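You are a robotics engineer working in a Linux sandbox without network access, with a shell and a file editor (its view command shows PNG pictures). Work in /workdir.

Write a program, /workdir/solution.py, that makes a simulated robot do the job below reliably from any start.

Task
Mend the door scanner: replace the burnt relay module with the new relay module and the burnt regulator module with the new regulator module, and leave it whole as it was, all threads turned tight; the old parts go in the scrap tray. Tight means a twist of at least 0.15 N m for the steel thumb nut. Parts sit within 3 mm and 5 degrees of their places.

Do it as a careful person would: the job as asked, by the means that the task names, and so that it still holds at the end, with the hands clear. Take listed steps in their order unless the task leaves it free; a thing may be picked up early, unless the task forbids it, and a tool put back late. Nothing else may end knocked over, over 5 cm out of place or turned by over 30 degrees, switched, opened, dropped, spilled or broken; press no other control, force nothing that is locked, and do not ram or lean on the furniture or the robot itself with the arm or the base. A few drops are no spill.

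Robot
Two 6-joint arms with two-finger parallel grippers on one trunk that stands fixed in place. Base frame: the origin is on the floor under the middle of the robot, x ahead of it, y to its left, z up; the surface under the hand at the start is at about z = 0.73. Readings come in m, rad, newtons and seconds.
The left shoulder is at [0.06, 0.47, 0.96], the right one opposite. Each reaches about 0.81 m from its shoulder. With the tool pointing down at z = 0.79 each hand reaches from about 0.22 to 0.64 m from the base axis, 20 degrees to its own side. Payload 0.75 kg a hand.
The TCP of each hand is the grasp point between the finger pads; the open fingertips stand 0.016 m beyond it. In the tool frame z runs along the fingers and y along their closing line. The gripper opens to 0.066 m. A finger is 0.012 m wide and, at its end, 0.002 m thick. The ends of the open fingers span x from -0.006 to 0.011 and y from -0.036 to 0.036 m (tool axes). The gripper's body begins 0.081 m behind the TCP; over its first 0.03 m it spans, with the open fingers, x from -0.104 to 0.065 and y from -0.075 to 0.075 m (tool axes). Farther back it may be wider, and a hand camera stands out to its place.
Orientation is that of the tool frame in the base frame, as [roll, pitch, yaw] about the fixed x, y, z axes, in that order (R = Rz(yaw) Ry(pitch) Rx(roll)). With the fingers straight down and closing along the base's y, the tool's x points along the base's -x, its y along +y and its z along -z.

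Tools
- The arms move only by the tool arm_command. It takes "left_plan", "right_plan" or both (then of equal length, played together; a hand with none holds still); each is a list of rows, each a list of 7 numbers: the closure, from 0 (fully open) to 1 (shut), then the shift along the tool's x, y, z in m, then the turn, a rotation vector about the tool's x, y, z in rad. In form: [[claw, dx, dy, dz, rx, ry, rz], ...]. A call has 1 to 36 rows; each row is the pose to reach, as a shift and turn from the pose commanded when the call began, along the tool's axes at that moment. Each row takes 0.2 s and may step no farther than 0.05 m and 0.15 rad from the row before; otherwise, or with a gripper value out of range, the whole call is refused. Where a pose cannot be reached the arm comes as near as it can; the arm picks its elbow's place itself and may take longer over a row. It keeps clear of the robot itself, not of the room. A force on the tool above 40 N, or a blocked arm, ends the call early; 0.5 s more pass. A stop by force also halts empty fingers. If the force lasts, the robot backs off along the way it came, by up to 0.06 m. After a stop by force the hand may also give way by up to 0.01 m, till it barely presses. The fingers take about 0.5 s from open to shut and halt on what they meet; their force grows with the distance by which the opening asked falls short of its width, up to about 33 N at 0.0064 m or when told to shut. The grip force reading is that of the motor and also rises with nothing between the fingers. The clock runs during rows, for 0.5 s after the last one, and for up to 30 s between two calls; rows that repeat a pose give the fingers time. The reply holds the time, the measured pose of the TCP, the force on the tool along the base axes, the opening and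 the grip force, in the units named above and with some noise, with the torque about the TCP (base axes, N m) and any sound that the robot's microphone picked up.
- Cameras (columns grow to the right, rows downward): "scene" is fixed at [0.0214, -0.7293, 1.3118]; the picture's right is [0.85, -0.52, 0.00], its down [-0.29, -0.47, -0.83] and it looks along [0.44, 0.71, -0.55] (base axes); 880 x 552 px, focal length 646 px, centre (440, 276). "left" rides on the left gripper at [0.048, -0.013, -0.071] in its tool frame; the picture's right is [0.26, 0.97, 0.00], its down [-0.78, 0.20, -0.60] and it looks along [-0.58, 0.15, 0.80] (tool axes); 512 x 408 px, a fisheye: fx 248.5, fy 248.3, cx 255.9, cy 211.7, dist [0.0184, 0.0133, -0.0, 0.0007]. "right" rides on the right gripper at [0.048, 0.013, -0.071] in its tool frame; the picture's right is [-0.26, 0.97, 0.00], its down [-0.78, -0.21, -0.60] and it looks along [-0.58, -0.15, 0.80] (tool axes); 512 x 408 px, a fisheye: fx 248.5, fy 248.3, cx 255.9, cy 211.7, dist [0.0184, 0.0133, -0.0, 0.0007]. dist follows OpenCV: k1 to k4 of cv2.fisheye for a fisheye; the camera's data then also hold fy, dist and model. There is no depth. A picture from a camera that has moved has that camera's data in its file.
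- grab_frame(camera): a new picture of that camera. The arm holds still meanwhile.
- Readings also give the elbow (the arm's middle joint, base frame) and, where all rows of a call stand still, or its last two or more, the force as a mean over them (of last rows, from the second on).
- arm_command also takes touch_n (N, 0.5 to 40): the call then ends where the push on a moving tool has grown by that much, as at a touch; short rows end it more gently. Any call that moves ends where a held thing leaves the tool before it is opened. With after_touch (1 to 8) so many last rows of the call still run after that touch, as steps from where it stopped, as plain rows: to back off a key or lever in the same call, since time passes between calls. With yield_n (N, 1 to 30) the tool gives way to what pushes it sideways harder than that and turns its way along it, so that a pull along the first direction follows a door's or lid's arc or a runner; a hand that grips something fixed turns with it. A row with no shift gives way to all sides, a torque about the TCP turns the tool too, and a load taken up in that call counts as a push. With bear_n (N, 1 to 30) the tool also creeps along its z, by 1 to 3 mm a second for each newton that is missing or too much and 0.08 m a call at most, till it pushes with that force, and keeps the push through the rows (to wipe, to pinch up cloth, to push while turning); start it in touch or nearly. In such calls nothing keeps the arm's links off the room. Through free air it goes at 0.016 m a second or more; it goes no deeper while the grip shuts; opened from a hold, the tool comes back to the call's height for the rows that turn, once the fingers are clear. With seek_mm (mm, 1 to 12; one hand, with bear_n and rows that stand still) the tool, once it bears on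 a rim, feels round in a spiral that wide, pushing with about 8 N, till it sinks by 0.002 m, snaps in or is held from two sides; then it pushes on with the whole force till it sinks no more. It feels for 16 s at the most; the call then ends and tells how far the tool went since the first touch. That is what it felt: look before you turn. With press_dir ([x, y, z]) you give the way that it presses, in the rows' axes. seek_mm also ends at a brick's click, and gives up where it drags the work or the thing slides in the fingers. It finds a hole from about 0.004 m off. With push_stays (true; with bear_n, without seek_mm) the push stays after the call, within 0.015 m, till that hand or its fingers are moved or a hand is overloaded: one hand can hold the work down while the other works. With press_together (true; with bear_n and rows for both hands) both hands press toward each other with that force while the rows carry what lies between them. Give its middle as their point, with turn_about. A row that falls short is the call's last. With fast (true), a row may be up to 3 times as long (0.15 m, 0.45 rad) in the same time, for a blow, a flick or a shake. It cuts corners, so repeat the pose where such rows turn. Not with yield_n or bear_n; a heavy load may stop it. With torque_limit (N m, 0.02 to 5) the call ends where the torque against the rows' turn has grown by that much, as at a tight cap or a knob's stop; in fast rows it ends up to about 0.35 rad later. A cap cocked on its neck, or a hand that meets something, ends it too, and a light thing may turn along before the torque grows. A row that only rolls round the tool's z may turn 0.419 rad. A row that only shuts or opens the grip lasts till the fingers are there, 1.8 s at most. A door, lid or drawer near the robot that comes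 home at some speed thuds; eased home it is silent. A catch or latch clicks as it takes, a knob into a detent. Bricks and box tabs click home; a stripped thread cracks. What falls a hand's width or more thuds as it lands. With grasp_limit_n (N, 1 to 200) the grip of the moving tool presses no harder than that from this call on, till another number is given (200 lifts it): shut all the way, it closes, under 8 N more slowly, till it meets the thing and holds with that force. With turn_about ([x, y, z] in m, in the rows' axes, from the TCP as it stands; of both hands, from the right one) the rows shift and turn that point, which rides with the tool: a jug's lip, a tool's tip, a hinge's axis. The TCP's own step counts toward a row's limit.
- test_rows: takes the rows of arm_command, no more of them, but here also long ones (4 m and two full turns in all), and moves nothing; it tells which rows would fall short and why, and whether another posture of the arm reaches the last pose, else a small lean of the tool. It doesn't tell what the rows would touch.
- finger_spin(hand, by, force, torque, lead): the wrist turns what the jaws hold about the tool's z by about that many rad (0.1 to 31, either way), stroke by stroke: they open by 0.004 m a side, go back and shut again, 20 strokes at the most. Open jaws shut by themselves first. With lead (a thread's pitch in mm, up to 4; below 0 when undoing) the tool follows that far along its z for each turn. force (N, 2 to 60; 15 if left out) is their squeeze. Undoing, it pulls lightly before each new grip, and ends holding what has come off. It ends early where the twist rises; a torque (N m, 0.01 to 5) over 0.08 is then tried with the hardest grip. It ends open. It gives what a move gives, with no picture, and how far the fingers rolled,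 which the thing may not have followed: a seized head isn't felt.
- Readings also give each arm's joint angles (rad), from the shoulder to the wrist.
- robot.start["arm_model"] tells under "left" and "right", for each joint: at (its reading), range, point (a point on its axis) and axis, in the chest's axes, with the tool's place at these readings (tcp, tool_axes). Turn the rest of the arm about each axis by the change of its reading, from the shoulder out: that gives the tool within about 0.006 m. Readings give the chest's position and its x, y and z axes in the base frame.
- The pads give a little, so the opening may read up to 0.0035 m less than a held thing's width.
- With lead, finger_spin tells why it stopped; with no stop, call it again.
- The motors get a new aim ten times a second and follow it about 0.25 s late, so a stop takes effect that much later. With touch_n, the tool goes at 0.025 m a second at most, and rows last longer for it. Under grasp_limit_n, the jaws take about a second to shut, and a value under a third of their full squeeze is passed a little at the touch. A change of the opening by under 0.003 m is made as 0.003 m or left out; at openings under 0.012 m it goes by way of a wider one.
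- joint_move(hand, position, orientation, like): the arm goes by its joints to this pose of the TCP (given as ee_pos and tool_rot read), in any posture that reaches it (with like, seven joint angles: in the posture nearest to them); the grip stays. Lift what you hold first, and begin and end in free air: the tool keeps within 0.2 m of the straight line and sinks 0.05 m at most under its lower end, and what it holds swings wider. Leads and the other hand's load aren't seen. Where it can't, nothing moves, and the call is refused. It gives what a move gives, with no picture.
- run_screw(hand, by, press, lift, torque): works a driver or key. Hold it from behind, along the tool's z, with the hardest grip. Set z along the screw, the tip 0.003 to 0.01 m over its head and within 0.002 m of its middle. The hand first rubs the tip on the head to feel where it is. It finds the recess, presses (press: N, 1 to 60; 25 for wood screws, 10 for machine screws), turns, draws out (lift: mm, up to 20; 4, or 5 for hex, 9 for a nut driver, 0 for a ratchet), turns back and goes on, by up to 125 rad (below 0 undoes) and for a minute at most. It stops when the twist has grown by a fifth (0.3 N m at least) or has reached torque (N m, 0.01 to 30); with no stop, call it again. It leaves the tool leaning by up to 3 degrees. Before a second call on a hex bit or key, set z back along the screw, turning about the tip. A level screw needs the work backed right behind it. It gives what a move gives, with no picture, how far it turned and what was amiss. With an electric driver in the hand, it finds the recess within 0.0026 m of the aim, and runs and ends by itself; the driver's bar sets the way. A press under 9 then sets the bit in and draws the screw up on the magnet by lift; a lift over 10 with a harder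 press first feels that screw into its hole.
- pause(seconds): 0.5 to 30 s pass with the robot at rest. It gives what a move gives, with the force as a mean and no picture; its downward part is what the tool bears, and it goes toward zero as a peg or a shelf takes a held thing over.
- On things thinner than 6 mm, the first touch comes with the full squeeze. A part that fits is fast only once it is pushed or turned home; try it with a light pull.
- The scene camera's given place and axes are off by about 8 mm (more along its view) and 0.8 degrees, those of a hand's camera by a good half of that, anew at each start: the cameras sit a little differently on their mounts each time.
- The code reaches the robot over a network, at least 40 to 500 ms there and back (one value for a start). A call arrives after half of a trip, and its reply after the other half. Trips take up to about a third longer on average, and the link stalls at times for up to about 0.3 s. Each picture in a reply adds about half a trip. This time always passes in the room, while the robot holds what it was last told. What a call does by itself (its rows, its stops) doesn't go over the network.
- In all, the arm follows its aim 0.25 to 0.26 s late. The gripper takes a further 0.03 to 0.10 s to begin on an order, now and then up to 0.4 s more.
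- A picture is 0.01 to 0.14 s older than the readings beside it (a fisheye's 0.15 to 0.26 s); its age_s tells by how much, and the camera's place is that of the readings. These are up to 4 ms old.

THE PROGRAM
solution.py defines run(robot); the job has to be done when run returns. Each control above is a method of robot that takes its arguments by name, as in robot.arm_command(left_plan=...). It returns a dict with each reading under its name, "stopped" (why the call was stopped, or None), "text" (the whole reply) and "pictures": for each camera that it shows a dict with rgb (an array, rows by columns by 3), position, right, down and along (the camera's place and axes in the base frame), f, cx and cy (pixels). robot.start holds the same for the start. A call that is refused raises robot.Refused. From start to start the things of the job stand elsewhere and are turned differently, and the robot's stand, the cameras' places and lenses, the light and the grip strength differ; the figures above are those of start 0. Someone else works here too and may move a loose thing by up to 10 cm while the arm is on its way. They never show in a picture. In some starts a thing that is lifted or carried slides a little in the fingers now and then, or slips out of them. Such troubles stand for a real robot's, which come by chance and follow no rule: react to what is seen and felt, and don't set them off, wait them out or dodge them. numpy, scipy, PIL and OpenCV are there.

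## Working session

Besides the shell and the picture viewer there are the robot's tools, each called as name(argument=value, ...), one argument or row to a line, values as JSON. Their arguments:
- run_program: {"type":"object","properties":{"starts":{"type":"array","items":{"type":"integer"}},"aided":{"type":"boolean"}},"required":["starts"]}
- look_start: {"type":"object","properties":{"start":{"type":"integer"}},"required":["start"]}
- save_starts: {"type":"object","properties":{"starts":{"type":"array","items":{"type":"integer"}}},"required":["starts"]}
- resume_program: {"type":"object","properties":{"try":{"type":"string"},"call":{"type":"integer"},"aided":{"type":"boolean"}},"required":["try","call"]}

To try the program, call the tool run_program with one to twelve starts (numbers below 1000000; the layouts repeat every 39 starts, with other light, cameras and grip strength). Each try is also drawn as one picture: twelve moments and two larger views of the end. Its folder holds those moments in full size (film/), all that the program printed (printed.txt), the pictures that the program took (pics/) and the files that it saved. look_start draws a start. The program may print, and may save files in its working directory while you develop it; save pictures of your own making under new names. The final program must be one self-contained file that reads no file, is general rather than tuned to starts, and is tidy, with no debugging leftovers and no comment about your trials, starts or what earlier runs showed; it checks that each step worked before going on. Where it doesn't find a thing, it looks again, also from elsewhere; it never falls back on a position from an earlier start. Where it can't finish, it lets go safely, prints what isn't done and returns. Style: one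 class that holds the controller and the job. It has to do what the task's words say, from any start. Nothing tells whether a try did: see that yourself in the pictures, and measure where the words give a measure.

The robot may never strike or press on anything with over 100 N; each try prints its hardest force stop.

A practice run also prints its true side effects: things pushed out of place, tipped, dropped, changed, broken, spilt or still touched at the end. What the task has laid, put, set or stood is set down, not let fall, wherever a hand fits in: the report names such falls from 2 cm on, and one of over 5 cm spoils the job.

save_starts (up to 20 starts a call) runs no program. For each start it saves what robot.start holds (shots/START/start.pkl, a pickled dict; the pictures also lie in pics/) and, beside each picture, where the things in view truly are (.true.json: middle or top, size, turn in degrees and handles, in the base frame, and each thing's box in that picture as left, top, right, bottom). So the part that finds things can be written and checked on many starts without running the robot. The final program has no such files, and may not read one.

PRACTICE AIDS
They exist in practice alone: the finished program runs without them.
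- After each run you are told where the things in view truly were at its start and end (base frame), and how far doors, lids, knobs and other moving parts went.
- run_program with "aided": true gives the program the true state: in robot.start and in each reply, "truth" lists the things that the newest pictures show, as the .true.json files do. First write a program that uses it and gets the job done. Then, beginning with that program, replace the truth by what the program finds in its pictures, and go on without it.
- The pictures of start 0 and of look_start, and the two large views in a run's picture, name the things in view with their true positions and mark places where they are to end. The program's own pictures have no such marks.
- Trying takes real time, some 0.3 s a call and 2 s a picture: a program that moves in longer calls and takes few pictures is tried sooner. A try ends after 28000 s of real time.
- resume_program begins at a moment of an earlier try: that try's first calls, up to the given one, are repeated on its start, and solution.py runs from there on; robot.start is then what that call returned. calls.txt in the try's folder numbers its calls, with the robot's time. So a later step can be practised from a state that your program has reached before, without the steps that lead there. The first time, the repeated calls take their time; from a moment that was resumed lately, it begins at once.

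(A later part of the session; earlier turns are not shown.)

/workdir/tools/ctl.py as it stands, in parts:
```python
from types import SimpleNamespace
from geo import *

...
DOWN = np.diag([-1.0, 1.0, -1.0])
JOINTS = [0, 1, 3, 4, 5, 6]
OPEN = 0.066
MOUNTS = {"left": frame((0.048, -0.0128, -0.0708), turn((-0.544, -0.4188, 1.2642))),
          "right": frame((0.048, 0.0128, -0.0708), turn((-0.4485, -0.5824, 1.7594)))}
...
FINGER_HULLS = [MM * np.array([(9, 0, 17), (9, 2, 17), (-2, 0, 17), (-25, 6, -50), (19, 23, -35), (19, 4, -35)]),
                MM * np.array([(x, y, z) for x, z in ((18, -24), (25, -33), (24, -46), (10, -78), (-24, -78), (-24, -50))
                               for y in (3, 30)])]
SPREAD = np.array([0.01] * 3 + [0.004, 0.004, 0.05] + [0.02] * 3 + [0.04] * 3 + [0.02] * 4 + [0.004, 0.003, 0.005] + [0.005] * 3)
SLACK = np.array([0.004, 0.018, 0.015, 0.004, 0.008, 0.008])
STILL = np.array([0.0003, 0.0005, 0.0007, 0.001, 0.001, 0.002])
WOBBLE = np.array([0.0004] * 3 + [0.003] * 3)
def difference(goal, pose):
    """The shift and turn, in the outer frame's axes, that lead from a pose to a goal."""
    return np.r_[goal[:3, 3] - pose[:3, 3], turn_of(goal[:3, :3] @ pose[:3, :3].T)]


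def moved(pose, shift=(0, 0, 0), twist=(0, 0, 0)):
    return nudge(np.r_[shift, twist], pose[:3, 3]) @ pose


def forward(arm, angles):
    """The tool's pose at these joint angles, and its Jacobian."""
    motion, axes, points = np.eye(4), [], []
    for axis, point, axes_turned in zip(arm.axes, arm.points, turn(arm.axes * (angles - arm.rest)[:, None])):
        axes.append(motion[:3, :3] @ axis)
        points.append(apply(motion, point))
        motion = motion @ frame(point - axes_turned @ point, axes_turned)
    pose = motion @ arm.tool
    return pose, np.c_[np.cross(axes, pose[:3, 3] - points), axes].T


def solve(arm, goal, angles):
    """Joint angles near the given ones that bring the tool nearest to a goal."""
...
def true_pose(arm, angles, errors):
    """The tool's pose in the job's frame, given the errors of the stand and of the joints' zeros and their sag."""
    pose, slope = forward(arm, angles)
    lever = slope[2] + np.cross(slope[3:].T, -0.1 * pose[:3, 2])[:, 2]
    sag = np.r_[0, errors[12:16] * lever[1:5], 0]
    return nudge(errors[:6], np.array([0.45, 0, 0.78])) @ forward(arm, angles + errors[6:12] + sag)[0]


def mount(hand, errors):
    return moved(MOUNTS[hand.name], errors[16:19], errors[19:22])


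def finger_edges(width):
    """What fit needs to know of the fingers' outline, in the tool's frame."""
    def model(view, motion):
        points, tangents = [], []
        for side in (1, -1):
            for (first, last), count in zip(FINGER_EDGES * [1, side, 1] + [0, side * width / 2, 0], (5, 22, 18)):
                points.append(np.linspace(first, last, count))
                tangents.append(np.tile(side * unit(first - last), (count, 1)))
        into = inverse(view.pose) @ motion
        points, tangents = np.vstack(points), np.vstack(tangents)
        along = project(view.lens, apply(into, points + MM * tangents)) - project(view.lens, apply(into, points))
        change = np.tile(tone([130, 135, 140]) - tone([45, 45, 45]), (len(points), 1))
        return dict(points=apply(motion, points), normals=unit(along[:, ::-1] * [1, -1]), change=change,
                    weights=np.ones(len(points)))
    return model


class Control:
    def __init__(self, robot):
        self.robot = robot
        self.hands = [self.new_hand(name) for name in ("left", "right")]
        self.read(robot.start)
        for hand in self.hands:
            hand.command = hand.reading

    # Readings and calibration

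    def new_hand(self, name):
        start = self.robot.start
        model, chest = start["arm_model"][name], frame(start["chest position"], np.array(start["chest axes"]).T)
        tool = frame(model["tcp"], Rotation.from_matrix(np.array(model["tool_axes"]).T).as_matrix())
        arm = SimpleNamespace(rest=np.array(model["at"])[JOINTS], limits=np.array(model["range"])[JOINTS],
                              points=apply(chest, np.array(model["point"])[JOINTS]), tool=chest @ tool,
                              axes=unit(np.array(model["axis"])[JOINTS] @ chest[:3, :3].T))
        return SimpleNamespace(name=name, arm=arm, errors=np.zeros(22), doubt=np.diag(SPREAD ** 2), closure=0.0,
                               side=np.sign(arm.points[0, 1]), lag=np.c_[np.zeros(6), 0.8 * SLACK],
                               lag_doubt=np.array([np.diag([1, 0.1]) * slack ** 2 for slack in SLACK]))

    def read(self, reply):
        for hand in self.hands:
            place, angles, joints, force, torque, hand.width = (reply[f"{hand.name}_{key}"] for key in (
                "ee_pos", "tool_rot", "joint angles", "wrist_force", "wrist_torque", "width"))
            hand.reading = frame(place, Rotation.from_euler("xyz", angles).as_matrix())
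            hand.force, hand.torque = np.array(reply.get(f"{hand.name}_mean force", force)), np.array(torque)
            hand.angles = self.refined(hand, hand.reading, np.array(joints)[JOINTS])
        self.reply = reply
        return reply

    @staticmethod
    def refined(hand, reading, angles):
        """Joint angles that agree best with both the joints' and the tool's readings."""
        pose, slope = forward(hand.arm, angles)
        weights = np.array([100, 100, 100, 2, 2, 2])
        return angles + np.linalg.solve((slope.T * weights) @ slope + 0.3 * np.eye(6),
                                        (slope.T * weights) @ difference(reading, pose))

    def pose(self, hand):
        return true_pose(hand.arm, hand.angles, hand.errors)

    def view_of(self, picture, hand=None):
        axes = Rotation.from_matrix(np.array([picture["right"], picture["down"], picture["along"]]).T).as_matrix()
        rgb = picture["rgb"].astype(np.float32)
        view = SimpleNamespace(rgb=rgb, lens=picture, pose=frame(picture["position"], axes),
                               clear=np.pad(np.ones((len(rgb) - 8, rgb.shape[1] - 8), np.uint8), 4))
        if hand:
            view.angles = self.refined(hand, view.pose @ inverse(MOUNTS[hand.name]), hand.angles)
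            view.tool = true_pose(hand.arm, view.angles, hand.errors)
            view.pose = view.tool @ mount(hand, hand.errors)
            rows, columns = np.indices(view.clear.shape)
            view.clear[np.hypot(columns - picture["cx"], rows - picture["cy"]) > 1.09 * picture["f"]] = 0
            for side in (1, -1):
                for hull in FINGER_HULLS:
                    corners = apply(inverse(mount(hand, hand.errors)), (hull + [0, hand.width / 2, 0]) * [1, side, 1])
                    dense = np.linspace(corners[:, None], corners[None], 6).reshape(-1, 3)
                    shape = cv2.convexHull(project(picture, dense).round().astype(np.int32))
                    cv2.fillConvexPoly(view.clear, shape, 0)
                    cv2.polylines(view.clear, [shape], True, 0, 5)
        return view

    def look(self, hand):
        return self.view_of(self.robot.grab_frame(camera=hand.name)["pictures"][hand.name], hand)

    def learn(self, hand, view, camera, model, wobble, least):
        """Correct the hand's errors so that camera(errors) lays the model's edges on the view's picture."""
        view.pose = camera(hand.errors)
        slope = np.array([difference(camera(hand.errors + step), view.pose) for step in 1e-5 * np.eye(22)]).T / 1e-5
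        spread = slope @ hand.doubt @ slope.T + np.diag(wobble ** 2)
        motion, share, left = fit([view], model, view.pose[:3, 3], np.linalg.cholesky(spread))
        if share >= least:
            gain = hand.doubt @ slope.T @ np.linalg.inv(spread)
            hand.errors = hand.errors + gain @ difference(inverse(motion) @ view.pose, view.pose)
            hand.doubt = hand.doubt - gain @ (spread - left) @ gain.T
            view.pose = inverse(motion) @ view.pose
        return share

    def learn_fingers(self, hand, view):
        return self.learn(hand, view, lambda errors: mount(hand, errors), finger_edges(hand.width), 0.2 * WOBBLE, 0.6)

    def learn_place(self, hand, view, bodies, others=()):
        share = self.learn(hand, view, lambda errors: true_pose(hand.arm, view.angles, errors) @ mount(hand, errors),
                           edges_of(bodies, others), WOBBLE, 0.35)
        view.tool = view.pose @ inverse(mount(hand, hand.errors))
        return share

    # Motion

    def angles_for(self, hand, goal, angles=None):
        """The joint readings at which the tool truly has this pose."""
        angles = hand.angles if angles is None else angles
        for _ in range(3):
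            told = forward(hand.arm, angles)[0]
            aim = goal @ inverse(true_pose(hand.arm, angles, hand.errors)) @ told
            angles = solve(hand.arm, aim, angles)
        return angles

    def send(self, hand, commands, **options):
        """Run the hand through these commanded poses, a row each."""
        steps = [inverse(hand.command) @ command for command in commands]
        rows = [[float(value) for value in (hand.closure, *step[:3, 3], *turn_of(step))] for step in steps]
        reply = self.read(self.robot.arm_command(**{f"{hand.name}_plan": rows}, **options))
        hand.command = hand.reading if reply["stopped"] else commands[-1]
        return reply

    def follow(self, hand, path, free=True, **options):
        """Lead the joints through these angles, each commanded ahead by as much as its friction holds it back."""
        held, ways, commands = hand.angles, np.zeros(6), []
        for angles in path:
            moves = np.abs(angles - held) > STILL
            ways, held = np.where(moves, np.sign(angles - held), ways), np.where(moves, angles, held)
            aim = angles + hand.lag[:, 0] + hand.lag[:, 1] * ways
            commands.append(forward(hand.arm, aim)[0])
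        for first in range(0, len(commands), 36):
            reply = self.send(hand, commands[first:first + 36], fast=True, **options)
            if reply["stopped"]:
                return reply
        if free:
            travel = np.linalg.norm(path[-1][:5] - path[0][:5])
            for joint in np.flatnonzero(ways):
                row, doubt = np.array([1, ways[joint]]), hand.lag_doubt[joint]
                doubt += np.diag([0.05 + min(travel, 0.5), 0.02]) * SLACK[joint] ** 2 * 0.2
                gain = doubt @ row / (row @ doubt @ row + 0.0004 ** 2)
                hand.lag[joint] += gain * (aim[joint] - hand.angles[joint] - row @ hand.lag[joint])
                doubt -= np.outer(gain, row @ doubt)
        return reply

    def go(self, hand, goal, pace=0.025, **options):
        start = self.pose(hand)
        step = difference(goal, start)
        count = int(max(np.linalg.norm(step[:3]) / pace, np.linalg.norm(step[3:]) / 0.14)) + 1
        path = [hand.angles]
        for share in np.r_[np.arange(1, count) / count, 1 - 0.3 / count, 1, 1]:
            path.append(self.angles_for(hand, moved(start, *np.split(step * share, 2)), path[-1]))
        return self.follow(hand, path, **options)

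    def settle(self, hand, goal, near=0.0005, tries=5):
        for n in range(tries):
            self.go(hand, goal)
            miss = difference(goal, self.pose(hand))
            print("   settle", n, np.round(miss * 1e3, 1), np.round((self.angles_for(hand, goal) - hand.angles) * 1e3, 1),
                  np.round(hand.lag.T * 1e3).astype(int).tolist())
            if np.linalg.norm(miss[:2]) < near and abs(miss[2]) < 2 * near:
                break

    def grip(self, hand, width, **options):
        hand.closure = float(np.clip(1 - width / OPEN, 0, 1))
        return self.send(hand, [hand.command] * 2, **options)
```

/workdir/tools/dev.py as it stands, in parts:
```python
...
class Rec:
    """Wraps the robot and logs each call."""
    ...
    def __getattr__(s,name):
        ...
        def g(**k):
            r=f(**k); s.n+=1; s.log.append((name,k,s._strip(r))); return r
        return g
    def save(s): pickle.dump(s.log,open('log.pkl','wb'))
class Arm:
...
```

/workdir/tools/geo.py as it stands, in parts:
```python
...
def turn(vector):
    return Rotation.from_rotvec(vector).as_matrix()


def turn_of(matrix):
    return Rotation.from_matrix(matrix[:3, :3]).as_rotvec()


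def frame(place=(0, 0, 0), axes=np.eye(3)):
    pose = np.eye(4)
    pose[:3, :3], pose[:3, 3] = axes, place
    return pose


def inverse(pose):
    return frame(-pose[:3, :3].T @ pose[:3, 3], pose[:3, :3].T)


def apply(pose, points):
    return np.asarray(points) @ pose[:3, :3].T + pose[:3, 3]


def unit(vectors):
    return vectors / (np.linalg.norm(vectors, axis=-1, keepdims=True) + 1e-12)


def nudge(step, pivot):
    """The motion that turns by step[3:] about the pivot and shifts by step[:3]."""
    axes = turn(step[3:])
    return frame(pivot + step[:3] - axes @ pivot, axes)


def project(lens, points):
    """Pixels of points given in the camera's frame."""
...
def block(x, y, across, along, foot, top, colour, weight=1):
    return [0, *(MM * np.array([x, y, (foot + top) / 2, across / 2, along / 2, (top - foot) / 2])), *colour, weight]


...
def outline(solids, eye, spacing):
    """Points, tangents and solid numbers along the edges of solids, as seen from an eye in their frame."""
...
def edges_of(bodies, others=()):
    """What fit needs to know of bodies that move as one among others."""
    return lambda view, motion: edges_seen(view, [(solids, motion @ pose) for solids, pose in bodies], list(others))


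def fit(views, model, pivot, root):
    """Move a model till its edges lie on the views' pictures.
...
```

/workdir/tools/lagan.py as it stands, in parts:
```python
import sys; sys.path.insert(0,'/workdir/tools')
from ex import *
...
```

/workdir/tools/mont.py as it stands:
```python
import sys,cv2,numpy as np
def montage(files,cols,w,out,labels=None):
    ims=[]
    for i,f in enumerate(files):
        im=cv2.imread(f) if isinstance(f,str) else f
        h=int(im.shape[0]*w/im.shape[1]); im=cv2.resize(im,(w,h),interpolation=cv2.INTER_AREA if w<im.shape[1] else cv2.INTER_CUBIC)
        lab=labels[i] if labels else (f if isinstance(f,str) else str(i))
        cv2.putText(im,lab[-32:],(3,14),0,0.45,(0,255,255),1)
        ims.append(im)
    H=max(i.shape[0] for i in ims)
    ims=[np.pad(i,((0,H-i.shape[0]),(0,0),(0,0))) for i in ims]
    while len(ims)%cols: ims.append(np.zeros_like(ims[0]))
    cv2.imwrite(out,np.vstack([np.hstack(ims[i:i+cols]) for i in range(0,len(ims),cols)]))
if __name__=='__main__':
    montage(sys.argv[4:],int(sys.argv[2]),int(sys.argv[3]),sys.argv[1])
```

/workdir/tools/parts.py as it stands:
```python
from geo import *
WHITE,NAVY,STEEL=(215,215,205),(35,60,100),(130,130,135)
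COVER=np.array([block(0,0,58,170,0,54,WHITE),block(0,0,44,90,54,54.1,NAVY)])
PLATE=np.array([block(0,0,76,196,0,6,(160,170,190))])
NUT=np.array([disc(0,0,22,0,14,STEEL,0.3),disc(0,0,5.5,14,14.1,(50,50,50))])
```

```bash
cd /workdir && python3 - <<'E'
s=open('tools/ctl.py').read()
a=s.index("class Control:")
head=s[:a].replace("from geo import *","from scipy.linalg import block_diag\nfrom geo import *")
head=head.replace("SLACK = np.array([0.004, 0.018, 0.015, 0.004, 0.008, 0.008])","SLACK = np.array([0.002, 0.015, 0.006, 0.002, 0.004, 0.004])\nJERK = np.array([0.001, 0.002, 0.004, 0.002, 0.003, 0.003])")
head=head.replace("STILL = np.array([0.0003, 0.0005, 0.0007, 0.001, 0.001, 0.002])","PAD = np.array([0.0033, 0, 0.0163])")
head=head.replace("def forward(",'''def carried(lever):
    """What turns a nudge about one point into the same nudge about a point this far from it."""
    return np.block([[np.eye(3), np.cross(np.eye(3), lever).T], [np.zeros((3, 3)), np.eye(3)]])


def forward(''')
head=head.replace('''def mount(hand, errors):
    return moved(MOUNTS[hand.name], errors[16:19], errors[19:22])
''','''def mount(hand, errors):
    return moved(MOUNTS[hand.name], errors[16:19], errors[19:22])


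def pose_in(picture):
    axes = np.array([picture["right"], picture["down"], picture["along"]]).T
    return frame(picture["position"], Rotation.from_matrix(axes).as_matrix())
''')
body='''class Control:
    def __init__(self, robot):
        self.robot = robot
        self.doubt, self.things = np.zeros((0, 0)), []
        self.hands = [self.new_hand(name) for name in ("left", "right")]
        self.read(robot.start)
        for hand in self.hands:
            hand.command = hand.reading
            hand.skew = pose_in(robot.start["pictures"][hand.name])[:3, 3] - (hand.reading @ MOUNTS[hand.name])[:3, 3]

    # What is known: one Kalman filter over the errors of both arms and the poses of all things

    def new_state(self, spread):
        self.doubt = block_diag(self.doubt, np.diag(spread ** 2))
        return slice(len(self.doubt) - len(spread), len(self.doubt))

    def new_hand(self, name):
        start = self.robot.start
        model, chest = start["arm_model"][name], frame(start["chest position"], np.array(start["chest axes"]).T)
        tool = frame(model["tcp"], Rotation.from_matrix(np.array(model["tool_axes"]).T).as_matrix())
        arm = SimpleNamespace(rest=np.array(model["at"])[JOINTS], limits=np.array(model["range"])[JOINTS],
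                              points=apply(chest, np.array(model["point"])[JOINTS]), tool=chest @ tool,
                              axes=unit(np.array(model["axis"])[JOINTS] @ chest[:3, :3].T))
        return SimpleNamespace(name=name, arm=arm, errors=np.zeros(22), at=self.new_state(SPREAD), closure=0.0, parent=None,
                               side=np.sign(arm.points[0, 1]), lag=np.c_[np.zeros(6), SLACK],
                               lag_doubt=np.array([np.diag([1, 0.1]) * (slack + 0.003) ** 2 for slack in SLACK]))

    def new_thing(self, name, solids, local, parent=None):
        thing = SimpleNamespace(name=name, solids=solids, local=local, parent=parent, at=self.new_state(np.zeros(6)))
        self.things.append(thing)
        return thing

    def pose(self, item):
        if item is None:
            return np.eye(4)
        if hasattr(item, "arm"):
            return true_pose(item.arm, item.angles, item.errors)
        return self.pose(item.parent) @ item.local

    def camera(self, hand, errors):
        return true_pose(hand.arm, hand.angles, errors) @ mount(hand, errors)

    def rides(self, thing, carrier):
        return thing is carrier or (thing is not None and self.rides(thing.parent, carrier))

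    def loosen(self, thing, spread, pivot=None):
        """Allow for a thing having shifted and turned by so much along and about its carrier's axes."""
        root = np.diag(spread) if pivot is None else carried(thing.local[:3, 3] - pivot) @ np.diag(spread)
        self.doubt[thing.at, thing.at] += root @ root.T

    def attach(self, thing, parent, spread, local=None, pivot=None):
        thing.local = inverse(self.pose(parent)) @ self.pose(thing) if local is None else local
        thing.parent = parent
        self.doubt[thing.at], self.doubt[:, thing.at] = 0, 0
        self.loosen(thing, spread, pivot)

    def sway(self, item, pivot, pose_at=None):
        """How an item is nudged about a pivot by each of the filter's states."""
        if item is None:
            return np.zeros((6, len(self.doubt)))
        slope = self.sway(item.parent, pivot)
        if hasattr(item, "arm"):
            pose_at = pose_at or (lambda errors: true_pose(item.arm, item.angles, errors))
            pose = pose_at(item.errors)
            own = np.array([difference(pose_at(item.errors + step), pose) for step in 1e-5 * np.eye(22)]).T / 1e-5
        else:
            pose, own = self.pose(item), np.kron(np.eye(2), self.pose(item.parent)[:3, :3])
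        slope[:, item.at] += carried(pivot - pose[:3, 3]) @ own
        return slope

    def read(self, reply):
        for hand in self.hands:
            place, angles, joints, force, torque, hand.width = (reply[f"{hand.name}_{key}"] for key in (
                "ee_pos", "tool_rot", "joint angles", "wrist_force", "wrist_torque", "width"))
            hand.force, hand.torque = np.array(reply.get(f"{hand.name}_mean force", force)), np.array(torque)
            self.note(hand, frame(place, Rotation.from_euler("xyz", angles).as_matrix()), np.array(joints)[JOINTS])
        self.reply = reply
        return reply

    @staticmethod
    def note(hand, reading, angles):
        """Take the joint angles that agree best with both the joints' and the tool's readings."""
        pose, slope = forward(hand.arm, angles)
        weighted = slope.T * [100, 100, 100, 2, 2, 2]
        hand.angles = angles + np.linalg.solve(weighted @ slope + 0.3 * np.eye(6), weighted @ difference(reading, pose))
        hand.reading = reading

    # Seeing

    def view_of(self, hand, picture):
        self.note(hand, moved(pose_in(picture), -hand.skew) @ inverse(MOUNTS[hand.name]), hand.angles)
        rgb = picture["rgb"].astype(np.float32)
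        clear = np.pad(np.ones((len(rgb) - 8, rgb.shape[1] - 8), np.uint8), 4)
        rows, columns = np.indices(clear.shape)
        clear[np.hypot(columns - picture["cx"], rows - picture["cy"]) > 1.09 * picture["f"]] = 0
        view = SimpleNamespace(hand=hand, rgb=rgb, lens=picture, clear=clear, pose=self.camera(hand, hand.errors))
        for side in (1, -1):
            for hull in FINGER_HULLS:
                corners = apply(inverse(mount(hand, hand.errors)), (hull + [0, hand.width / 2, 0]) * [1, side, 1])
                dense = np.linspace(corners[:, None], corners[None], 6).reshape(-1, 3)
                shape = cv2.convexHull(project(picture, dense).round().astype(np.int32))
                cv2.fillConvexPoly(clear, shape, 0)
                cv2.polylines(clear, [shape], True, 0, 5)
        return view

    def look(self, hand):
        return self.view_of(hand, self.robot.grab_frame(camera=hand.name)["pictures"][hand.name])

    def learn(self, view, item, model, least):
        """Fit the edges of what rides on an item to the view, and correct all that this tells of."""
        hand = view.hand
        view.pose, pivot = self.camera(hand, hand.errors), self.pose(item)[:3, 3]
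        slope = self.sway(item, pivot) - self.sway(hand, pivot, lambda errors: self.camera(hand, errors))
        wobble = carried(pivot - self.pose(hand)[:3, 3]) * WOBBLE * (0.2 if self.rides(item, hand) else 1)
        spread = slope @ self.doubt @ slope.T + wobble @ wobble.T
        motion, share, left = fit([view], model, pivot, np.linalg.cholesky(spread))
        if share >= least:
            gain = self.doubt @ slope.T @ np.linalg.inv(spread)
            step = gain @ np.r_[apply(motion, pivot) - pivot, turn_of(motion)]
            self.doubt = self.doubt - gain @ (spread - left) @ gain.T
            for each in self.hands:
                each.errors = each.errors + step[each.at]
            for each in self.things:
                each.local = moved(each.local, *np.split(step[each.at], 2))
            view.pose = self.camera(hand, hand.errors)
        return share

    def see_fingers(self, view):
        return self.learn(view, view.hand, finger_edges(self.pose(view.hand), view.hand.width), 0.6)

    def see(self, view, thing, least=0.35):
        bodies = [[(each.solids, self.pose(each)) for each in self.things if self.rides(each, thing) == own]
                  for own in (True, False)]
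        return self.learn(view, thing, edges_of(*bodies), least)

    # Motion

    def angles_for(self, hand, goal, angles=None):
        """The joint readings at which the tool truly has this pose."""
        angles = hand.angles if angles is None else angles
        for _ in range(2):
            told = forward(hand.arm, angles)[0]
            aim = goal @ inverse(true_pose(hand.arm, angles, hand.errors)) @ told
            angles = solve(hand.arm, aim, angles)
        return angles

    def send(self, hand, commands, **options):
        """Run the hand through these commanded poses, a row each."""
        steps = [inverse(hand.command) @ command for command in commands]
        twists = [turn_of(step) for step in steps]
        for number, twist in enumerate(twists[1:], 1):
            other = twist - 2 * np.pi * unit(twist)
            if np.linalg.norm(other - twists[number - 1]) < np.linalg.norm(twist - twists[number - 1]):
                twists[number] = other
        rows = [[float(value) for value in (hand.closure, *step[:3, 3], *twist)] for step, twist in zip(steps, twists)]
        reply = self.read(self.robot.arm_command(**{f"{hand.name}_plan": rows}, **options))
        hand.command = hand.reading if reply["stopped"] else commands[-1]
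        return reply

    def follow(self, hand, path, free=True, **options):
        """Lead the joints through these angles, each commanded ahead by as much as its friction holds it back."""
        start, held, ways, commands = hand.angles, hand.angles, np.zeros(6), []
        for angles in path:
            moves = np.abs(angles - held) > 0.4 * JERK
            ways, held = np.where(moves, np.sign(angles - held), ways), np.where(moves, angles, held)
            aim = angles + hand.lag[:, 0] + hand.lag[:, 1] * ways
            commands.append(forward(hand.arm, aim)[0])
        for first in range(0, len(commands), 36):
            reply = self.send(hand, commands[first:first + 36], fast=True, **options)
            if reply["stopped"]:
                return reply
        for joint in np.flatnonzero(ways * free):
            row, doubt = np.array([1, ways[joint]]), hand.lag_doubt[joint]
            doubt += np.diag([0.1 + 4 * np.linalg.norm(held[:5] - start[:5]), 0.02]) * JERK[joint] ** 2
            gain = doubt @ row / (row @ doubt @ row + JERK[joint] ** 2)
            hand.lag[joint] += gain * (aim[joint] - hand.angles[joint] - row @ hand.lag[joint])
            doubt -= np.outer(gain, row @ doubt)
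        return reply

    def trace(self, hand, poses, **options):
        path = [hand.angles]
        for pose in poses:
            path.append(self.angles_for(hand, pose, path[-1]))
        return self.follow(hand, path[1:] + path[-1:], **options)

    def go(self, hand, goal, pace=0.025, **options):
        start = self.pose(hand)
        step = difference(goal, start)
        count = int(max(np.linalg.norm(step[:3]) / pace, np.linalg.norm(step[3:]) / 0.25)) + 1
        shares = np.r_[np.arange(1, count) / count, 1 - 0.3 / count, 1]
        return self.trace(hand, [moved(start, *np.split(step * share, 2)) for share in shares], **options)

    def settle(self, hand, goal, near=0.0007, tries=6, point=PAD):
        """Bring a point of the tool to where it would be at the goal, with the least motion of the joints."""
        goal, tolerance = goal @ frame(point), np.array([near, near, 1.6 * near, 0.015, 0.015, 0.015])
        if np.linalg.norm(difference(goal, self.pose(hand) @ frame(point)) / tolerance) > 6:
            self.go(hand, goal @ frame(-point))
        for n in range(tries + 1):
            pose = self.pose(hand)
            miss = difference(goal, pose @ frame(point)) / tolerance
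            if np.linalg.norm(miss) < 1.2 or n == tries:
                break
            slope = carried(pose[:3, :3] @ point) @ forward(hand.arm, hand.angles)[1] / tolerance[:, None]
            step = np.linalg.solve(slope.T @ slope + np.diag(0.02 / JERK ** 2), slope.T @ miss)
            self.follow(hand, [hand.angles + step] * 2)
        print("   settle", n, np.round(miss * tolerance * 1e3, 1))

    def grip(self, hand, width, **options):
        hand.closure = float(np.clip(1 - width / OPEN, 0, 1))
        return self.send(hand, [hand.command] * 2, **options)
'''
head=head.replace('''def finger_edges(width):
    """What fit needs to know of the fingers' outline, in the tool's frame."""
    def model(view, motion):
        points, tangents = [], []''','''def finger_edges(tool, width):
    """What fit needs to know of the fingers' outline."""
    def model(view, motion):
        points, tangents, motion = [], [], motion @ tool''')
open('tools/ctl.py','w').write(head+body)
E
cat > tools/ex.py <<'E'
import sys,pickle; sys.path.insert(0,'/workdir/tools')
from dev import Rec
from ctl import *
from parts import *
def brief(r,h): print('   ',' | '.join(l.replace(h+'_','') for l in r['text'].split('\n') if not l.startswith(('chest','left_' if h=='right' else 'right_')) and 'elbow' not in l and 'allow' not in l))
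def tr(r,*names): print('   truth',[(t['name'][-9:],t.get('centre'),t.get('yaw'),t.get('tilt')) for t in r.get('truth',[]) if any(n in t['name'] for n in names)])
def last(C): return C.robot.log[-1][2]
def Rz(a): return turn([0,0,a])
def show(C,t):
    p=C.pose(t); return '%s %s yaw %.1f'%(t.name,np.round(p[:3,3]*1e3,1),np.degrees(np.arctan2(p[1,0],p[0,0])))
def state(C): return {k:v for k,v in C.__dict__.items() if k not in('robot','reply')}
def wrap(job,resume=None,cls=None):
    def run(robot):
        robot=Rec(robot)
        if resume:
            C=object.__new__(cls or Control); C.__dict__.update(pickle.load(open(resume,'rb'))); C.robot=robot
        else: C=(cls or Control)(robot)
        robot.snap=lambda: pickle.dumps(state(C))
        try: job(C,robot)
        finally: print('calls',robot.n); robot.save(); pickle.dump(state(C),open('state.pkl','wb'))
    return run
E
python3 - <<'E'
s=open('/workdir/tools/dev.py').read()
s=s.replace("s.n=0\n","s.n=0; s.snap=None; s.snaps={}\n")
s=s.replace("            r=f(**k); s.n+=1;","            if s.snap and name=='grab_frame': s.snaps[s.n+1]=s.snap()\n            r=f(**k); s.n+=1;")
s=s.replace("def save(s): pickle.dump(s.log,open('log.pkl','wb'))","def save(s): pickle.dump(s.log,open('log.pkl','wb')); pickle.dump(s.snaps,open('snaps.pkl','wb'))")
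open('/workdir/tools/dev.py','w').write(s)
E
cat > solution.py <<'E'
import sys; sys.path.insert(0,'/workdir/tools')
from ex import *
FLAT=np.array([1,1,0,0,0,12.])
def tips(place,axes): return frame(place,axes)@frame(-PAD)
def spin(C,H,centre,to,rise=0,**k):
    start=C.pose(H); by=H.angles[5]-to; n=int(abs(by)/0.36)+1
    return C.trace(H,[nudge(np.r_[0,0,rise*s,0,0,by*s],centre)@start for s in np.arange(1,n+1)/n],**k)
def job(C,robot):
    L,H=C.hands
    P=C.new_thing('plate',PLATE,frame([0.42,-0.117,0.741])); C.loosen(P,0.005*FLAT)
    K=C.new_thing('cover',COVER,frame([0,0,.006]),P)
    N=[C.new_thing('nut',NUT,frame([0,y*.066,.060]),P) for y in (-1,1)]
    for h in C.hands: print('fingers',C.see_fingers(C.view_of(h,robot.start['pictures'][h.name])),h.errors[16:],h.skew)
    C.go(L,frame([0.33,0.25,1.0],DOWN))
    for yaw,dz in ((-1,.18),(0,.14),(1.2,.14)):
        C.go(H,frame(apply(C.pose(P),[0,0,dz]),Rz(yaw)@DOWN)); v=C.look(H); print('place',C.see(v,P),show(C,P))
    for nut in N[:1]:
        at=lambda z: apply(C.pose(nut),[0,0,z])
        H.closure=0.45
        C.go(H,tips(at(.035),Rz(0.7)@DOWN)); spin(C,H,at(0),2.8); R=C.pose(H)[:3,:3]; R=Rz(np.arctan2(-R[1,0],-R[0,0]))@DOWN
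        print('place',C.see(C.look(H),P),show(C,P))
        C.settle(H,tips(at(.02),R))
        for k in range(14):
            print('stroke',k)
            C.settle(H,tips(at(.004),R))
            brief(C.grip(H,0,grasp_limit_n=200 if k==0 else 14),'right')
            r=spin(C,H,at(0),-2.8,0.0009,free=False); brief(r,'right'); nut.local[2,3]+=0.0009
            if r['stopped']: break
            if k>=4:
                p=C.pose(H); brief(C.go(H,moved(p,[0,0,.004]),free=False),'right'); v=C.look(H); tr(last(C),'nut','plate')
                t=[t for t in last(C)['truth'] if 'nut' in t['name'] and t['centre'][1]<-.12][0]
                pl=[t for t in last(C)['truth'] if 'plate' in t['name']][0]
                if t['centre'][2]-0.748-nut.local[2,3]>0.002 and pl['tilt']==0: print('off'); break
                C.go(H,p,free=False)
            C.grip(H,0.036); spin(C,H,at(0),2.8)
            C.loosen(P,0.002*FLAT,at(0)); print('place',C.see(C.look(H),P),show(C,P),np.round(apply(inverse(C.pose(H)),at(0))*1e3,1));  tr(last(C),'nut','plate')
run=wrap(job)
E
```

```text
(no output)
```

run_program(
  starts=[2],
  aided=true,
)

```text
start 2: the program ran to its end; ended at 116 s after 71 calls; force stops 0; side effects: door nut1 is still touched; picture: runs/010_start2/film.png
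truly, at the start (base frame, m): scanner cover middle [0.418, -0.115, 0.774], turned -90.0 degrees; new relay module middle [0.392, 0.037, 0.753], turned 49.0 degrees; new regulator module middle [0.341, 0.181, 0.753], turned 126.0 degrees; steel thumb nut middle [0.418, -0.049, 0.808], turned -90.0 degrees; steel thumb nut middle [0.418, -0.181, 0.808], turned -90.0 degrees; door scrap top [0.329, -0.415, 0.745], turned -90.0 degrees; scanner back plate middle [0.418, -0.115, 0.776], turned -90.0 degrees; scrap tray middle [0.329, -0.415, 0.755], turned -90.0 degrees; grey project board middle [0.406, -0.115, 0.735], turned -90.0 degrees; leaflet middle [0.682, -0.102, 0.863], turned -91.0 degrees
truly, at the end (base frame, m): scanner cover middle [0.417, -0.117, 0.774], turned -91.0 degrees; new relay module middle [0.392, 0.037, 0.753], turned 49.0 degrees; new regulator module middle [0.341, 0.181, 0.753], turned 126.0 degrees; steel thumb nut middle [0.418, -0.051, 0.808], turned -91.0 degrees; steel thumb nut middle [0.416, -0.182, 0.817], turned -5.0 degrees; door scrap top [0.329, -0.415, 0.745], turned -90.0 degrees; scanner back plate middle [0.417, -0.117, 0.776], turned -91.0 degrees; grey project board middle [0.406, -0.115, 0.735], turned -90.0 degrees; scrap tray middle [0.329, -0.415, 0.755], turned -90.0 degrees; leaflet middle [0.682, -0.102, 0.863], turned -91.0 degrees
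6635852320337717 plate [ 418.8 -117.4  741. ] yaw -1.0 [ 4.8 -2.2 15.8]
   truth [('thumb nut', [0.418, -0.05, 0.808], -91.0, 0), ('thumb nut', [0.416, -0.182, 0.812], 76.0, 0), ('ack plate', [0.417, -0.116, 0.776], -91.0, 0)]
stroke 5
   settle 1 [-0.3 -0.2 -0.8 -3.1 -1.2  2.7]
    time_s: 95.6 | ee_pos: [0.4141, -0.1835, 0.8259] | tool_rot: [3.124, -0.005, 1.04] | wrist_force: [4.8, 2.4, 0.8] | mean force: [4.33, 3.28, -1.12] | wrist_torque: [-0.07, -0.05, 0.02] | width: 0.0223 | grip_force: 12.4 | joint angles: [0.686, 0.525, 0.0, 1.623, -0.016, 0.981, 2.796]
    time_s: 99.6 | ee_pos: [0.4126, -0.1818, 0.8268] | tool_rot: [3.131, -0.021, 0.347] | wrist_force: [8.2, 6.8, 0.0] | wrist_torque: [-0.24, 0.08, -0.04] | width: 0.0223 | grip_force: 11.6 | joint angles: [0.693, 0.522, 0.0, 1.628, -0.019, 0.976, -2.787]
    time_s: 100.8 | ee_pos: [0.4115, -0.1821, 0.827] | tool_rot: [3.129, -0.016, 0.347] | wrist_force: [0.9, 0.4, -4.4] | wrist_torque: [0.11, -0.09, -0.05] | width: 0.0223 | grip_force: 12.3 | joint angles: [0.695, 0.522, 0.0, 1.628, -0.021, 0.981, -2.786]
   truth [('thumb nut', [0.418, -0.05, 0.808], -91.0, 0), ('thumb nut', [0.414, -0.182, 0.814], 36.0, 0), ('ack plate', [0.416, -0.116, 0.777], -91.0, 0)]
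place 0.6507771659155289 plate [ 418.5 -118.   741. ] yaw -0.9 [ 1.3  0.  21.1]
   truth [('thumb nut', [0.418, -0.051, 0.808], -91.0, 0), ('thumb nut', [0.416, -0.183, 0.813], 36.0, 0), ('ack plate', [0.417, -0.117, 0.776], -91.0, 0)]
stroke 6
   settle 1 [ 0.2 -0.2 -0.8 -1.9 -2.2  2.8]
    time_s: 110.3 | ee_pos: [0.4134, -0.185, 0.826] | tool_rot: [3.128, -0.002, 1.04] | wrist_force: [1.9, 2.2, 0.2] | mean force: [2.0, 1.91, 0.2] | wrist_torque: [-0.06, 0.03, -0.02] | width: 0.0223 | grip_force: 12.2 | joint angles: [0.684, 0.524, 0.0, 1.627, -0.016, 0.984, 2.794]
    time_s: 114.3 | ee_pos: [0.4113, -0.1824, 0.8269] | tool_rot: [3.136, -0.016, 0.342] | wrist_force: [4.3, 4.0, -4.0] | wrist_torque: [0.09, -0.06, -0.03] | width: 0.0223 | grip_force: 11.6 | joint angles: [0.691, 0.518, 0.0, 1.634, -0.014, 0.977, -2.786]
    time_s: 115.5 | ee_pos: [0.4116, -0.1822, 0.8296] | tool_rot: [3.133, -0.018, 0.342] | wrist_force: [0.9, 0.0, -4.6] | wrist_torque: [0.13, -0.05, -0.04] | width: 0.0223 | grip_force: 12.4 | joint angles: [0.691, 0.515, 0.0, 1.628, -0.016, 0.984, -2.784]
   truth [('thumb nut', [0.418, -0.051, 0.808], -91.0, 0), ('thumb nut', [0.416, -0.182, 0.817], -5.0, 0), ('ack plate', [0.417, -0.117, 0.776], -91.0, 0)]
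off
calls 71
```

```bash
cd /workdir && grep -v time_s runs/010_start2/printed.txt | cut -c1-200; ls runs/010_start2/pics | grep png | tail -14; tail -5 runs/010_start2/calls.txt | cut -c1-200; python3 tools/mont.py view/m1.png 3 512 $(ls runs/010_start2/pics/*right.png | tail -6)
```

```text
fingers 0.938036689410607 [ 0.001  -0.0022 -0.0079 -0.0043 -0.0048  0.0049] [-0.0002 -0.001  -0.0001]
fingers 0.9778252363204956 [ 0.0042 -0.0009 -0.0058  0.0003 -0.0001 -0.0027] [0.0003 0.0006 0.0001]
place 0.8413549349236371 plate [ 419.5 -116.6  741. ] yaw 1.3
place 0.7382376067439136 plate [ 419.6 -116.6  741. ] yaw 1.3
place 0.891574244446765 plate [ 419.6 -116.5  741. ] yaw 1.2
place 0.6993406562366087 plate [ 419.8 -116.4  741. ] yaw 0.0
   settle 1 [ 0.5 -0.5 -0.5 -3.2  3.   1.6]
stroke 0
   settle 6 [-0.2 -0.2 -0.6 -5.1  5.4 -0.9]
place 0.6333245076888038 plate [ 419.7 -116.1  741. ] yaw -0.0 [-1.4 -2.4 20.5]
   truth [('thumb nut', [0.419, -0.049, 0.808], -90.0, 0), ('thumb nut', [0.419, -0.181, 0.809], -129.0, 0), ('ack plate', [0.419, -0.115, 0.776], -90.0, 0)]
stroke 1
   settle 2 [-0.6  0.  -0.3 -1.2 -1.5 -4.2]
place 0.6565183184327461 plate [ 419.8 -116.6  741. ] yaw -0.0 [ 3.8 -1.  21.3]
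   truth [('thumb nut', [0.418, -0.049, 0.808], -90.0, 0), ('thumb nut', [0.418, -0.181, 0.81], -166.0, 0), ('ack plate', [0.418, -0.115, 0.776], -90.0, 0)]
stroke 2
   settle 3 [ 0.2  0.4  0.5  2.1 -4.9  2.8]
place 0.6577093253869296 plate [ 419.7 -117.1  741. ] yaw -0.2 [ 4.5 -0.6 19.5]
   truth [('thumb nut', [0.418, -0.05, 0.808], -90.0, 0), ('thumb nut', [0.418, -0.182, 0.811], 155.0, 0), ('ack plate', [0.418, -0.116, 0.776], -90.0, 0)]
stroke 3
   settle 4 [ 0.4  0.4  0.2  0.2 -5.1 -1. ]
place 0.6577349315049021 plate [ 419.5 -117.1  741. ] yaw -0.4 [ 3.8  0.3 19.8]
   truth [('thumb nut', [0.418, -0.05, 0.808], -90.0, 0), ('thumb nut', [0.418, -0.182, 0.811], 116.0, 0), ('ack plate', [0.418, -0.116, 0.776], -90.0, 0)]
stroke 4
   settle 0 [ 0.5  0.3  0.5 -4.6 -5.9  0.3]
   truth [('thumb nut', [0.418, -0.05, 0.808], -91.0, 0), ('thumb nut', [0.416, -0.182, 0.813], 76.0, 0), ('ack plate', [0.417, -0.116, 0.777], -91.0, 0)]
place 0.6635852320337717 plate [ 418.8 -117.4  741. ] yaw -1.0 [ 4.8 -2.2 15.8]
   truth [('thumb nut', [0.418, -0.05, 0.808], -91.0, 0), ('thumb nut', [0.416, -0.182, 0.812], 76.0, 0), ('ack plate', [0.417, -0.116, 0.776], -91.0, 0)]
stroke 5
   settle 1 [-0.3 -0.2 -0.8 -3.1 -1.2  2.7]
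   truth [('thumb nut', [0.418, -0.05, 0.808], -91.0, 0), ('thumb nut', [0.414, -0.182, 0.814], 36.0, 0), ('ack plate', [0.416, -0.116, 0.777], -91.0, 0)]
place 0.6507771659155289 plate [ 418.5 -118.   741. ] yaw -0.9 [ 1.3  0.  21.1]
   truth [('thumb nut', [0.418, -0.051, 0.808], -91.0, 0), ('thumb nut', [0.416, -0.183, 0.813], 36.0, 0), ('ack plate', [0.417, -0.117, 0.776], -91.0, 0)]
stroke 6
   settle 1 [ 0.2 -0.2 -0.8 -1.9 -2.2  2.8]
   truth [('thumb nut', [0.418, -0.051, 0.808], -91.0, 0), ('thumb nut', [0.416, -0.182, 0.817], -5.0, 0), ('ack plate', [0.417, -0.117, 0.776], -91.0, 0)]
off
calls 71
000_scene.png
004_right.png
006_right.png
008_right.png
012_right.png
030_right.png
040_right.png
051_right.png
062_right.png
068_right.png
073_right.png
079_right.png
084_right.png
090_right.png
67 108.5 s arm_command
68 110.3 s arm_command
69 114.3 s arm_command
70 115.5 s arm_command
71 115.6 s grab_frame
```

View /workdir/view/m1.png

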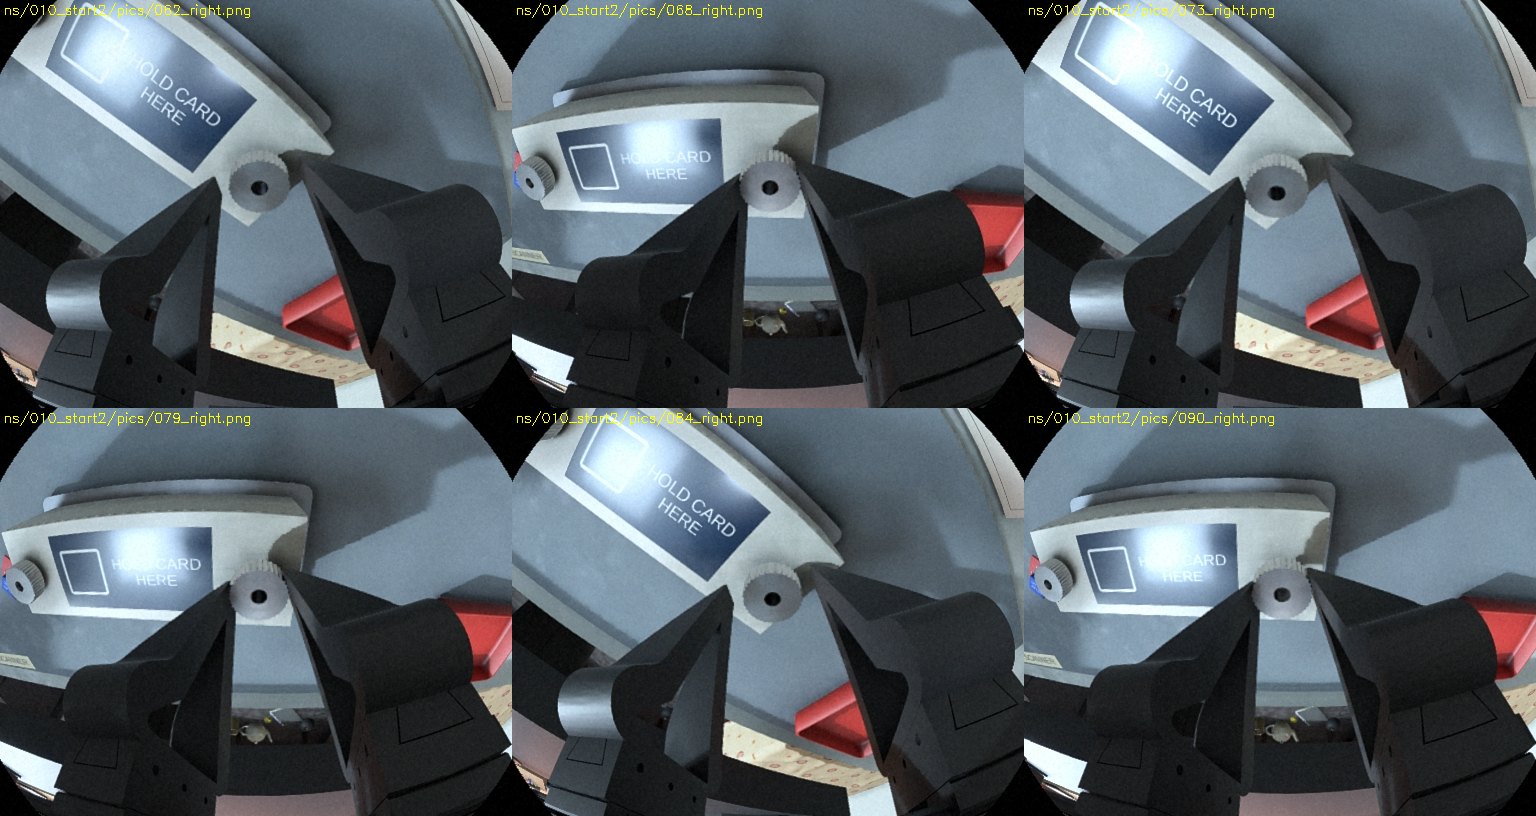

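```bash
cd /workdir
cat > solution.py <<'E'
import sys; sys.path.insert(0,'/workdir/tools')
from ex import *
FLAT=np.array([1,1,0,0,0,12.])
def tips(place,axes): return frame(place,axes)@frame(-PAD)
def spin(C,H,centre,to,rise=0,**k):
    start=C.pose(H); by=H.angles[5]-to; n=int(abs(by)/0.36)+1
    return C.trace(H,[nudge(np.r_[0,0,rise*s,0,0,by*s],centre)@start for s in np.arange(1,n+1)/n],**k)
def upright(C,H):
    R=C.pose(H)[:3,:3]; return Rz(np.arctan2(-R[1,0],-R[0,0]))@DOWN
def park(C,H,nut,xy):
    C.go(H,moved(C.pose(H),[0,0,.03])); spin(C,H,C.pose(H)[:3,3],0.5); R=upright(C,H)
    C.go(H,tips([*xy,0.85],R)); C.go(H,tips([*xy,0.755],R)); C.settle(H,tips([*xy,0.745],R),tries=2); C.grip(H,0.04); C.go(H,tips([*xy,0.85],R))
    C.attach(nut,None,0.002*FLAT,frame([*xy,0.741])); v=C.look(H); print(C.see(v,nut),show(C,nut)); tr(last(C),'nut')
def job(C,robot):
    L,H=C.hands; P,K,*N=C.things
    park(C,H,N[0],(0.50,-0.27))
    for nut in N[1:]:
        at=lambda z: apply(C.pose(nut),[0,0,z])
        H.closure=0.45
        C.go(H,tips(at(.035),Rz(0.7)@DOWN)); spin(C,H,at(0),2.8); R=upright(C,H)
        C.loosen(P,0.002*FLAT); print('place',C.see(C.look(H),P),show(C,P))
        C.settle(H,tips(at(.02),R))
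        for k in range(7):
            C.settle(H,tips(at(.004),R))
            C.grip(H,0,grasp_limit_n=200 if k==0 else 14)
            r=spin(C,H,at(0),-2.8,0.0009,free=False); brief(r,'right'); nut.local[2,3]+=0.0009
            if r['stopped'] or k==6: break
            C.grip(H,0.036); spin(C,H,at(0),2.8)
            C.loosen(P,0.002*FLAT,at(0)); print('place',C.see(C.look(H),P),show(C,P),np.round(apply(inverse(C.pose(H)),at(0))*1e3,1));  tr(last(C),'nut','plate')
    park(C,H,N[1],(0.50,-0.33))
    H.closure=0
    G=lambda z: C.pose(P)@tips([0,0,z],Rz(np.pi/2)@DOWN)
    C.go(H,G(.12)); C.loosen(P,0.002*FLAT); print('place',C.see(C.look(H),P),show(C,P)); tr(last(C),'cover')
    C.settle(H,G(.07)); print('place',C.see(C.look(H),P),show(C,P))
    C.settle(H,G(.045)); brief(C.grip(H,0,grasp_limit_n=20),'right')
    for z in (.06,.08,.13):
        brief(C.go(H,G(z),pace=0.008),'right'); C.look(H); tr(last(C),'cover','plate','b')
    D=lambda z: frame([0.315,-0.15,0.735])@tips([0,0,z],Rz(np.pi/2)@DOWN)
    C.go(H,D(.13)); C.go(H,D(.055)); C.settle(H,D(.045),tries=2); C.grip(H,0.066); C.go(H,D(.13)); C.look(H); tr(last(C),'')
    for yaw,d in ((0,[0,0,.10]),(np.pi/2,[0,0,.10]),(np.pi/2,[0,-.07,.10]),(2.6,[-.03,0,.10]),(0,[-.05,0,.09]),(-np.pi/2,[0,0,.10])):
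        C.go(H,tips(apply(C.pose(P),d),Rz(yaw)@DOWN)); C.look(H)
    tr(last(C),''); print(last(C)['truth'])
run=wrap(job,'/workdir/runs/010_start2/state.pkl')
E
```

```text
(no output)
```

resume_program(
  try="010_start2",
  call=70,
  aided=true,
)

```text
start 2: the program ran to its end; ended at 289 s after 112 calls; force stops 0; side effects: none; picture: runs/011_start2/film.png
truly, at the start (base frame, m): scanner cover middle [0.418, -0.115, 0.774], turned -90.0 degrees; new relay module middle [0.392, 0.037, 0.753], turned 49.0 degrees; new regulator module middle [0.341, 0.181, 0.753], turned 126.0 degrees; steel thumb nut middle [0.418, -0.049, 0.808], turned -90.0 degrees; steel thumb nut middle [0.418, -0.181, 0.808], turned -90.0 degrees; door scrap top [0.329, -0.415, 0.745], turned -90.0 degrees; scanner back plate middle [0.418, -0.115, 0.776], turned -90.0 degrees; scrap tray middle [0.329, -0.415, 0.755], turned -90.0 degrees; grey project board middle [0.406, -0.115, 0.735], turned -90.0 degrees; leaflet middle [0.682, -0.102, 0.863], turned -91.0 degrees
truly, at the end (base frame, m): coil board middle [0.411, -0.116, 0.787], turned -87.0 degrees; scanner cover middle [0.314, -0.148, 0.768], turned -90.0 degrees; new relay module middle [0.392, 0.037, 0.753], turned 49.0 degrees; new regulator module middle [0.341, 0.181, 0.753], turned 126.0 degrees; steel thumb nut middle [0.496, -0.328, 0.748], turned 161.0 degrees; steel thumb nut middle [0.497, -0.268, 0.748], turned 168.0 degrees; door scrap top [0.329, -0.415, 0.745], turned -90.0 degrees; scanner back plate middle [0.412, -0.116, 0.776], turned -87.0 degrees; grey project board middle [0.406, -0.115, 0.735], turned -90.0 degrees; leaflet middle [0.682, -0.102, 0.863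], turned -91.0 degrees; scrap tray middle [0.329, -0.415, 0.755], turned -90.0 degrees
328, 0.748], 161.0, 0), ('thumb nut', [0.497, -0.268, 0.748], 168.0, 0), ('ay module', [0.41, -0.088, 0.763], -87.0, 0), ('or module', [0.413, -0.145, 0.763], -87.0, 0), ('oor scrap', None, -90.0, None), ('ack plate', [0.412, -0.116, 0.776], -87.0, 0), ('ect board', [0.406, -0.115, 0.735], -90.0, 0), ('crap tray', [0.329, -0.415, 0.755], -90.0, 0), ('leaflet', [0.682, -0.102, 0.863], -91.0, 0)]
   truth [('oil board', [0.411, -0.116, 0.787], -87.0, 0), ('ner cover', [0.314, -0.148, 0.768], -90.0, 0), ('ay module', [0.392, 0.037, 0.753], 49.0, 0), ('or module', [0.341, 0.181, 0.753], 126.0, 0), ('thumb nut', [0.496, -0.328, 0.748], 161.0, 0), ('thumb nut', [0.497, -0.268, 0.748], 168.0, 0), ('oor scrap', None, -90.0, None), ('ack plate', [0.412, -0.116, 0.776], -87.0, 0), ('ect board', [0.406, -0.115, 0.735], -90.0, 0), ('leaflet', [0.682, -0.102, 0.863], -91.0, 0), ('crap tray', [0.329, -0.415, 0.755], -90.0, 0)]
[{'name': 'coil board', 'centre': [0.411, -0.116, 0.787], 'size': [0.152, 0.044, 0.015], 'yaw': -87.0, 'tilt': 0, 'foot_top_z': [0.78, 0.795]}, {'name': 'scanner cover', 'centre': [0.314, -0.148, 0.768], 'size': [0.17, 0.058, 0.054], 'yaw': -90.0, 'tilt': 0, 'foot_top_z': [0.741, 0.795]}, {'name': 'new relay module', 'centre': [0.392, 0.037, 0.753], 'size': [0.048, 0.026, 0.024], 'yaw': 49.0, 'tilt': 0, 'foot_top_z': [0.741, 0.765]}, {'name': 'new regulator module', 'centre': [0.341, 0.181, 0.753], 'size': [0.042, 0.024, 0.024], 'yaw': 126.0, 'tilt': 0, 'foot_top_z': [0.741, 0.765]}, {'name': 'steel thumb nut', 'centre': [0.496, -0.328, 0.748], 'size': [0.023, 0.022, 0.014], 'yaw': 161.0, 'tilt': 0, 'foot_top_z': [0.741, 0.755]}, {'name': 'steel thumb nut', 'centre': [0.497,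 -0.268, 0.748], 'size': [0.023, 0.022, 0.014], 'yaw': 168.0, 'tilt': 0, 'foot_top_z': [0.741, 0.755]}, {'name': 'door scrap', 'top': [0.329, -0.415, 0.745], 'size': [0.144, 0.094], 'yaw': -90.0}, {'name': 'scanner back plate', 'centre': [0.412, -0.116, 0.776], 'size': [0.196, 0.076, 0.071], 'yaw': -87.0, 'tilt': 0, 'foot_top_z': [0.741, 0.812]}, {'name': 'grey project board', 'centre': [0.406, -0.115, 0.735], 'size': [0.8, 0.325, 0.011], 'yaw': -90.0, 'tilt': 0, 'foot_top_z': [0.73, 0.741]}, {'name': 'leaflet', 'centre': [0.682, -0.102, 0.863], 'size': [0.42, 0.193, 0.265], 'yaw': -91.0, 'tilt': 0, 'foot_top_z': [0.73, 0.995]}, {'name': 'scrap tray', 'centre': [0.329, -0.415, 0.755], 'size': [0.15, 0.1, 0.028], 'yaw': -90.0, 'tilt': 0, 'foot_top_z': [0.741, 0.769]}]
calls 112
```

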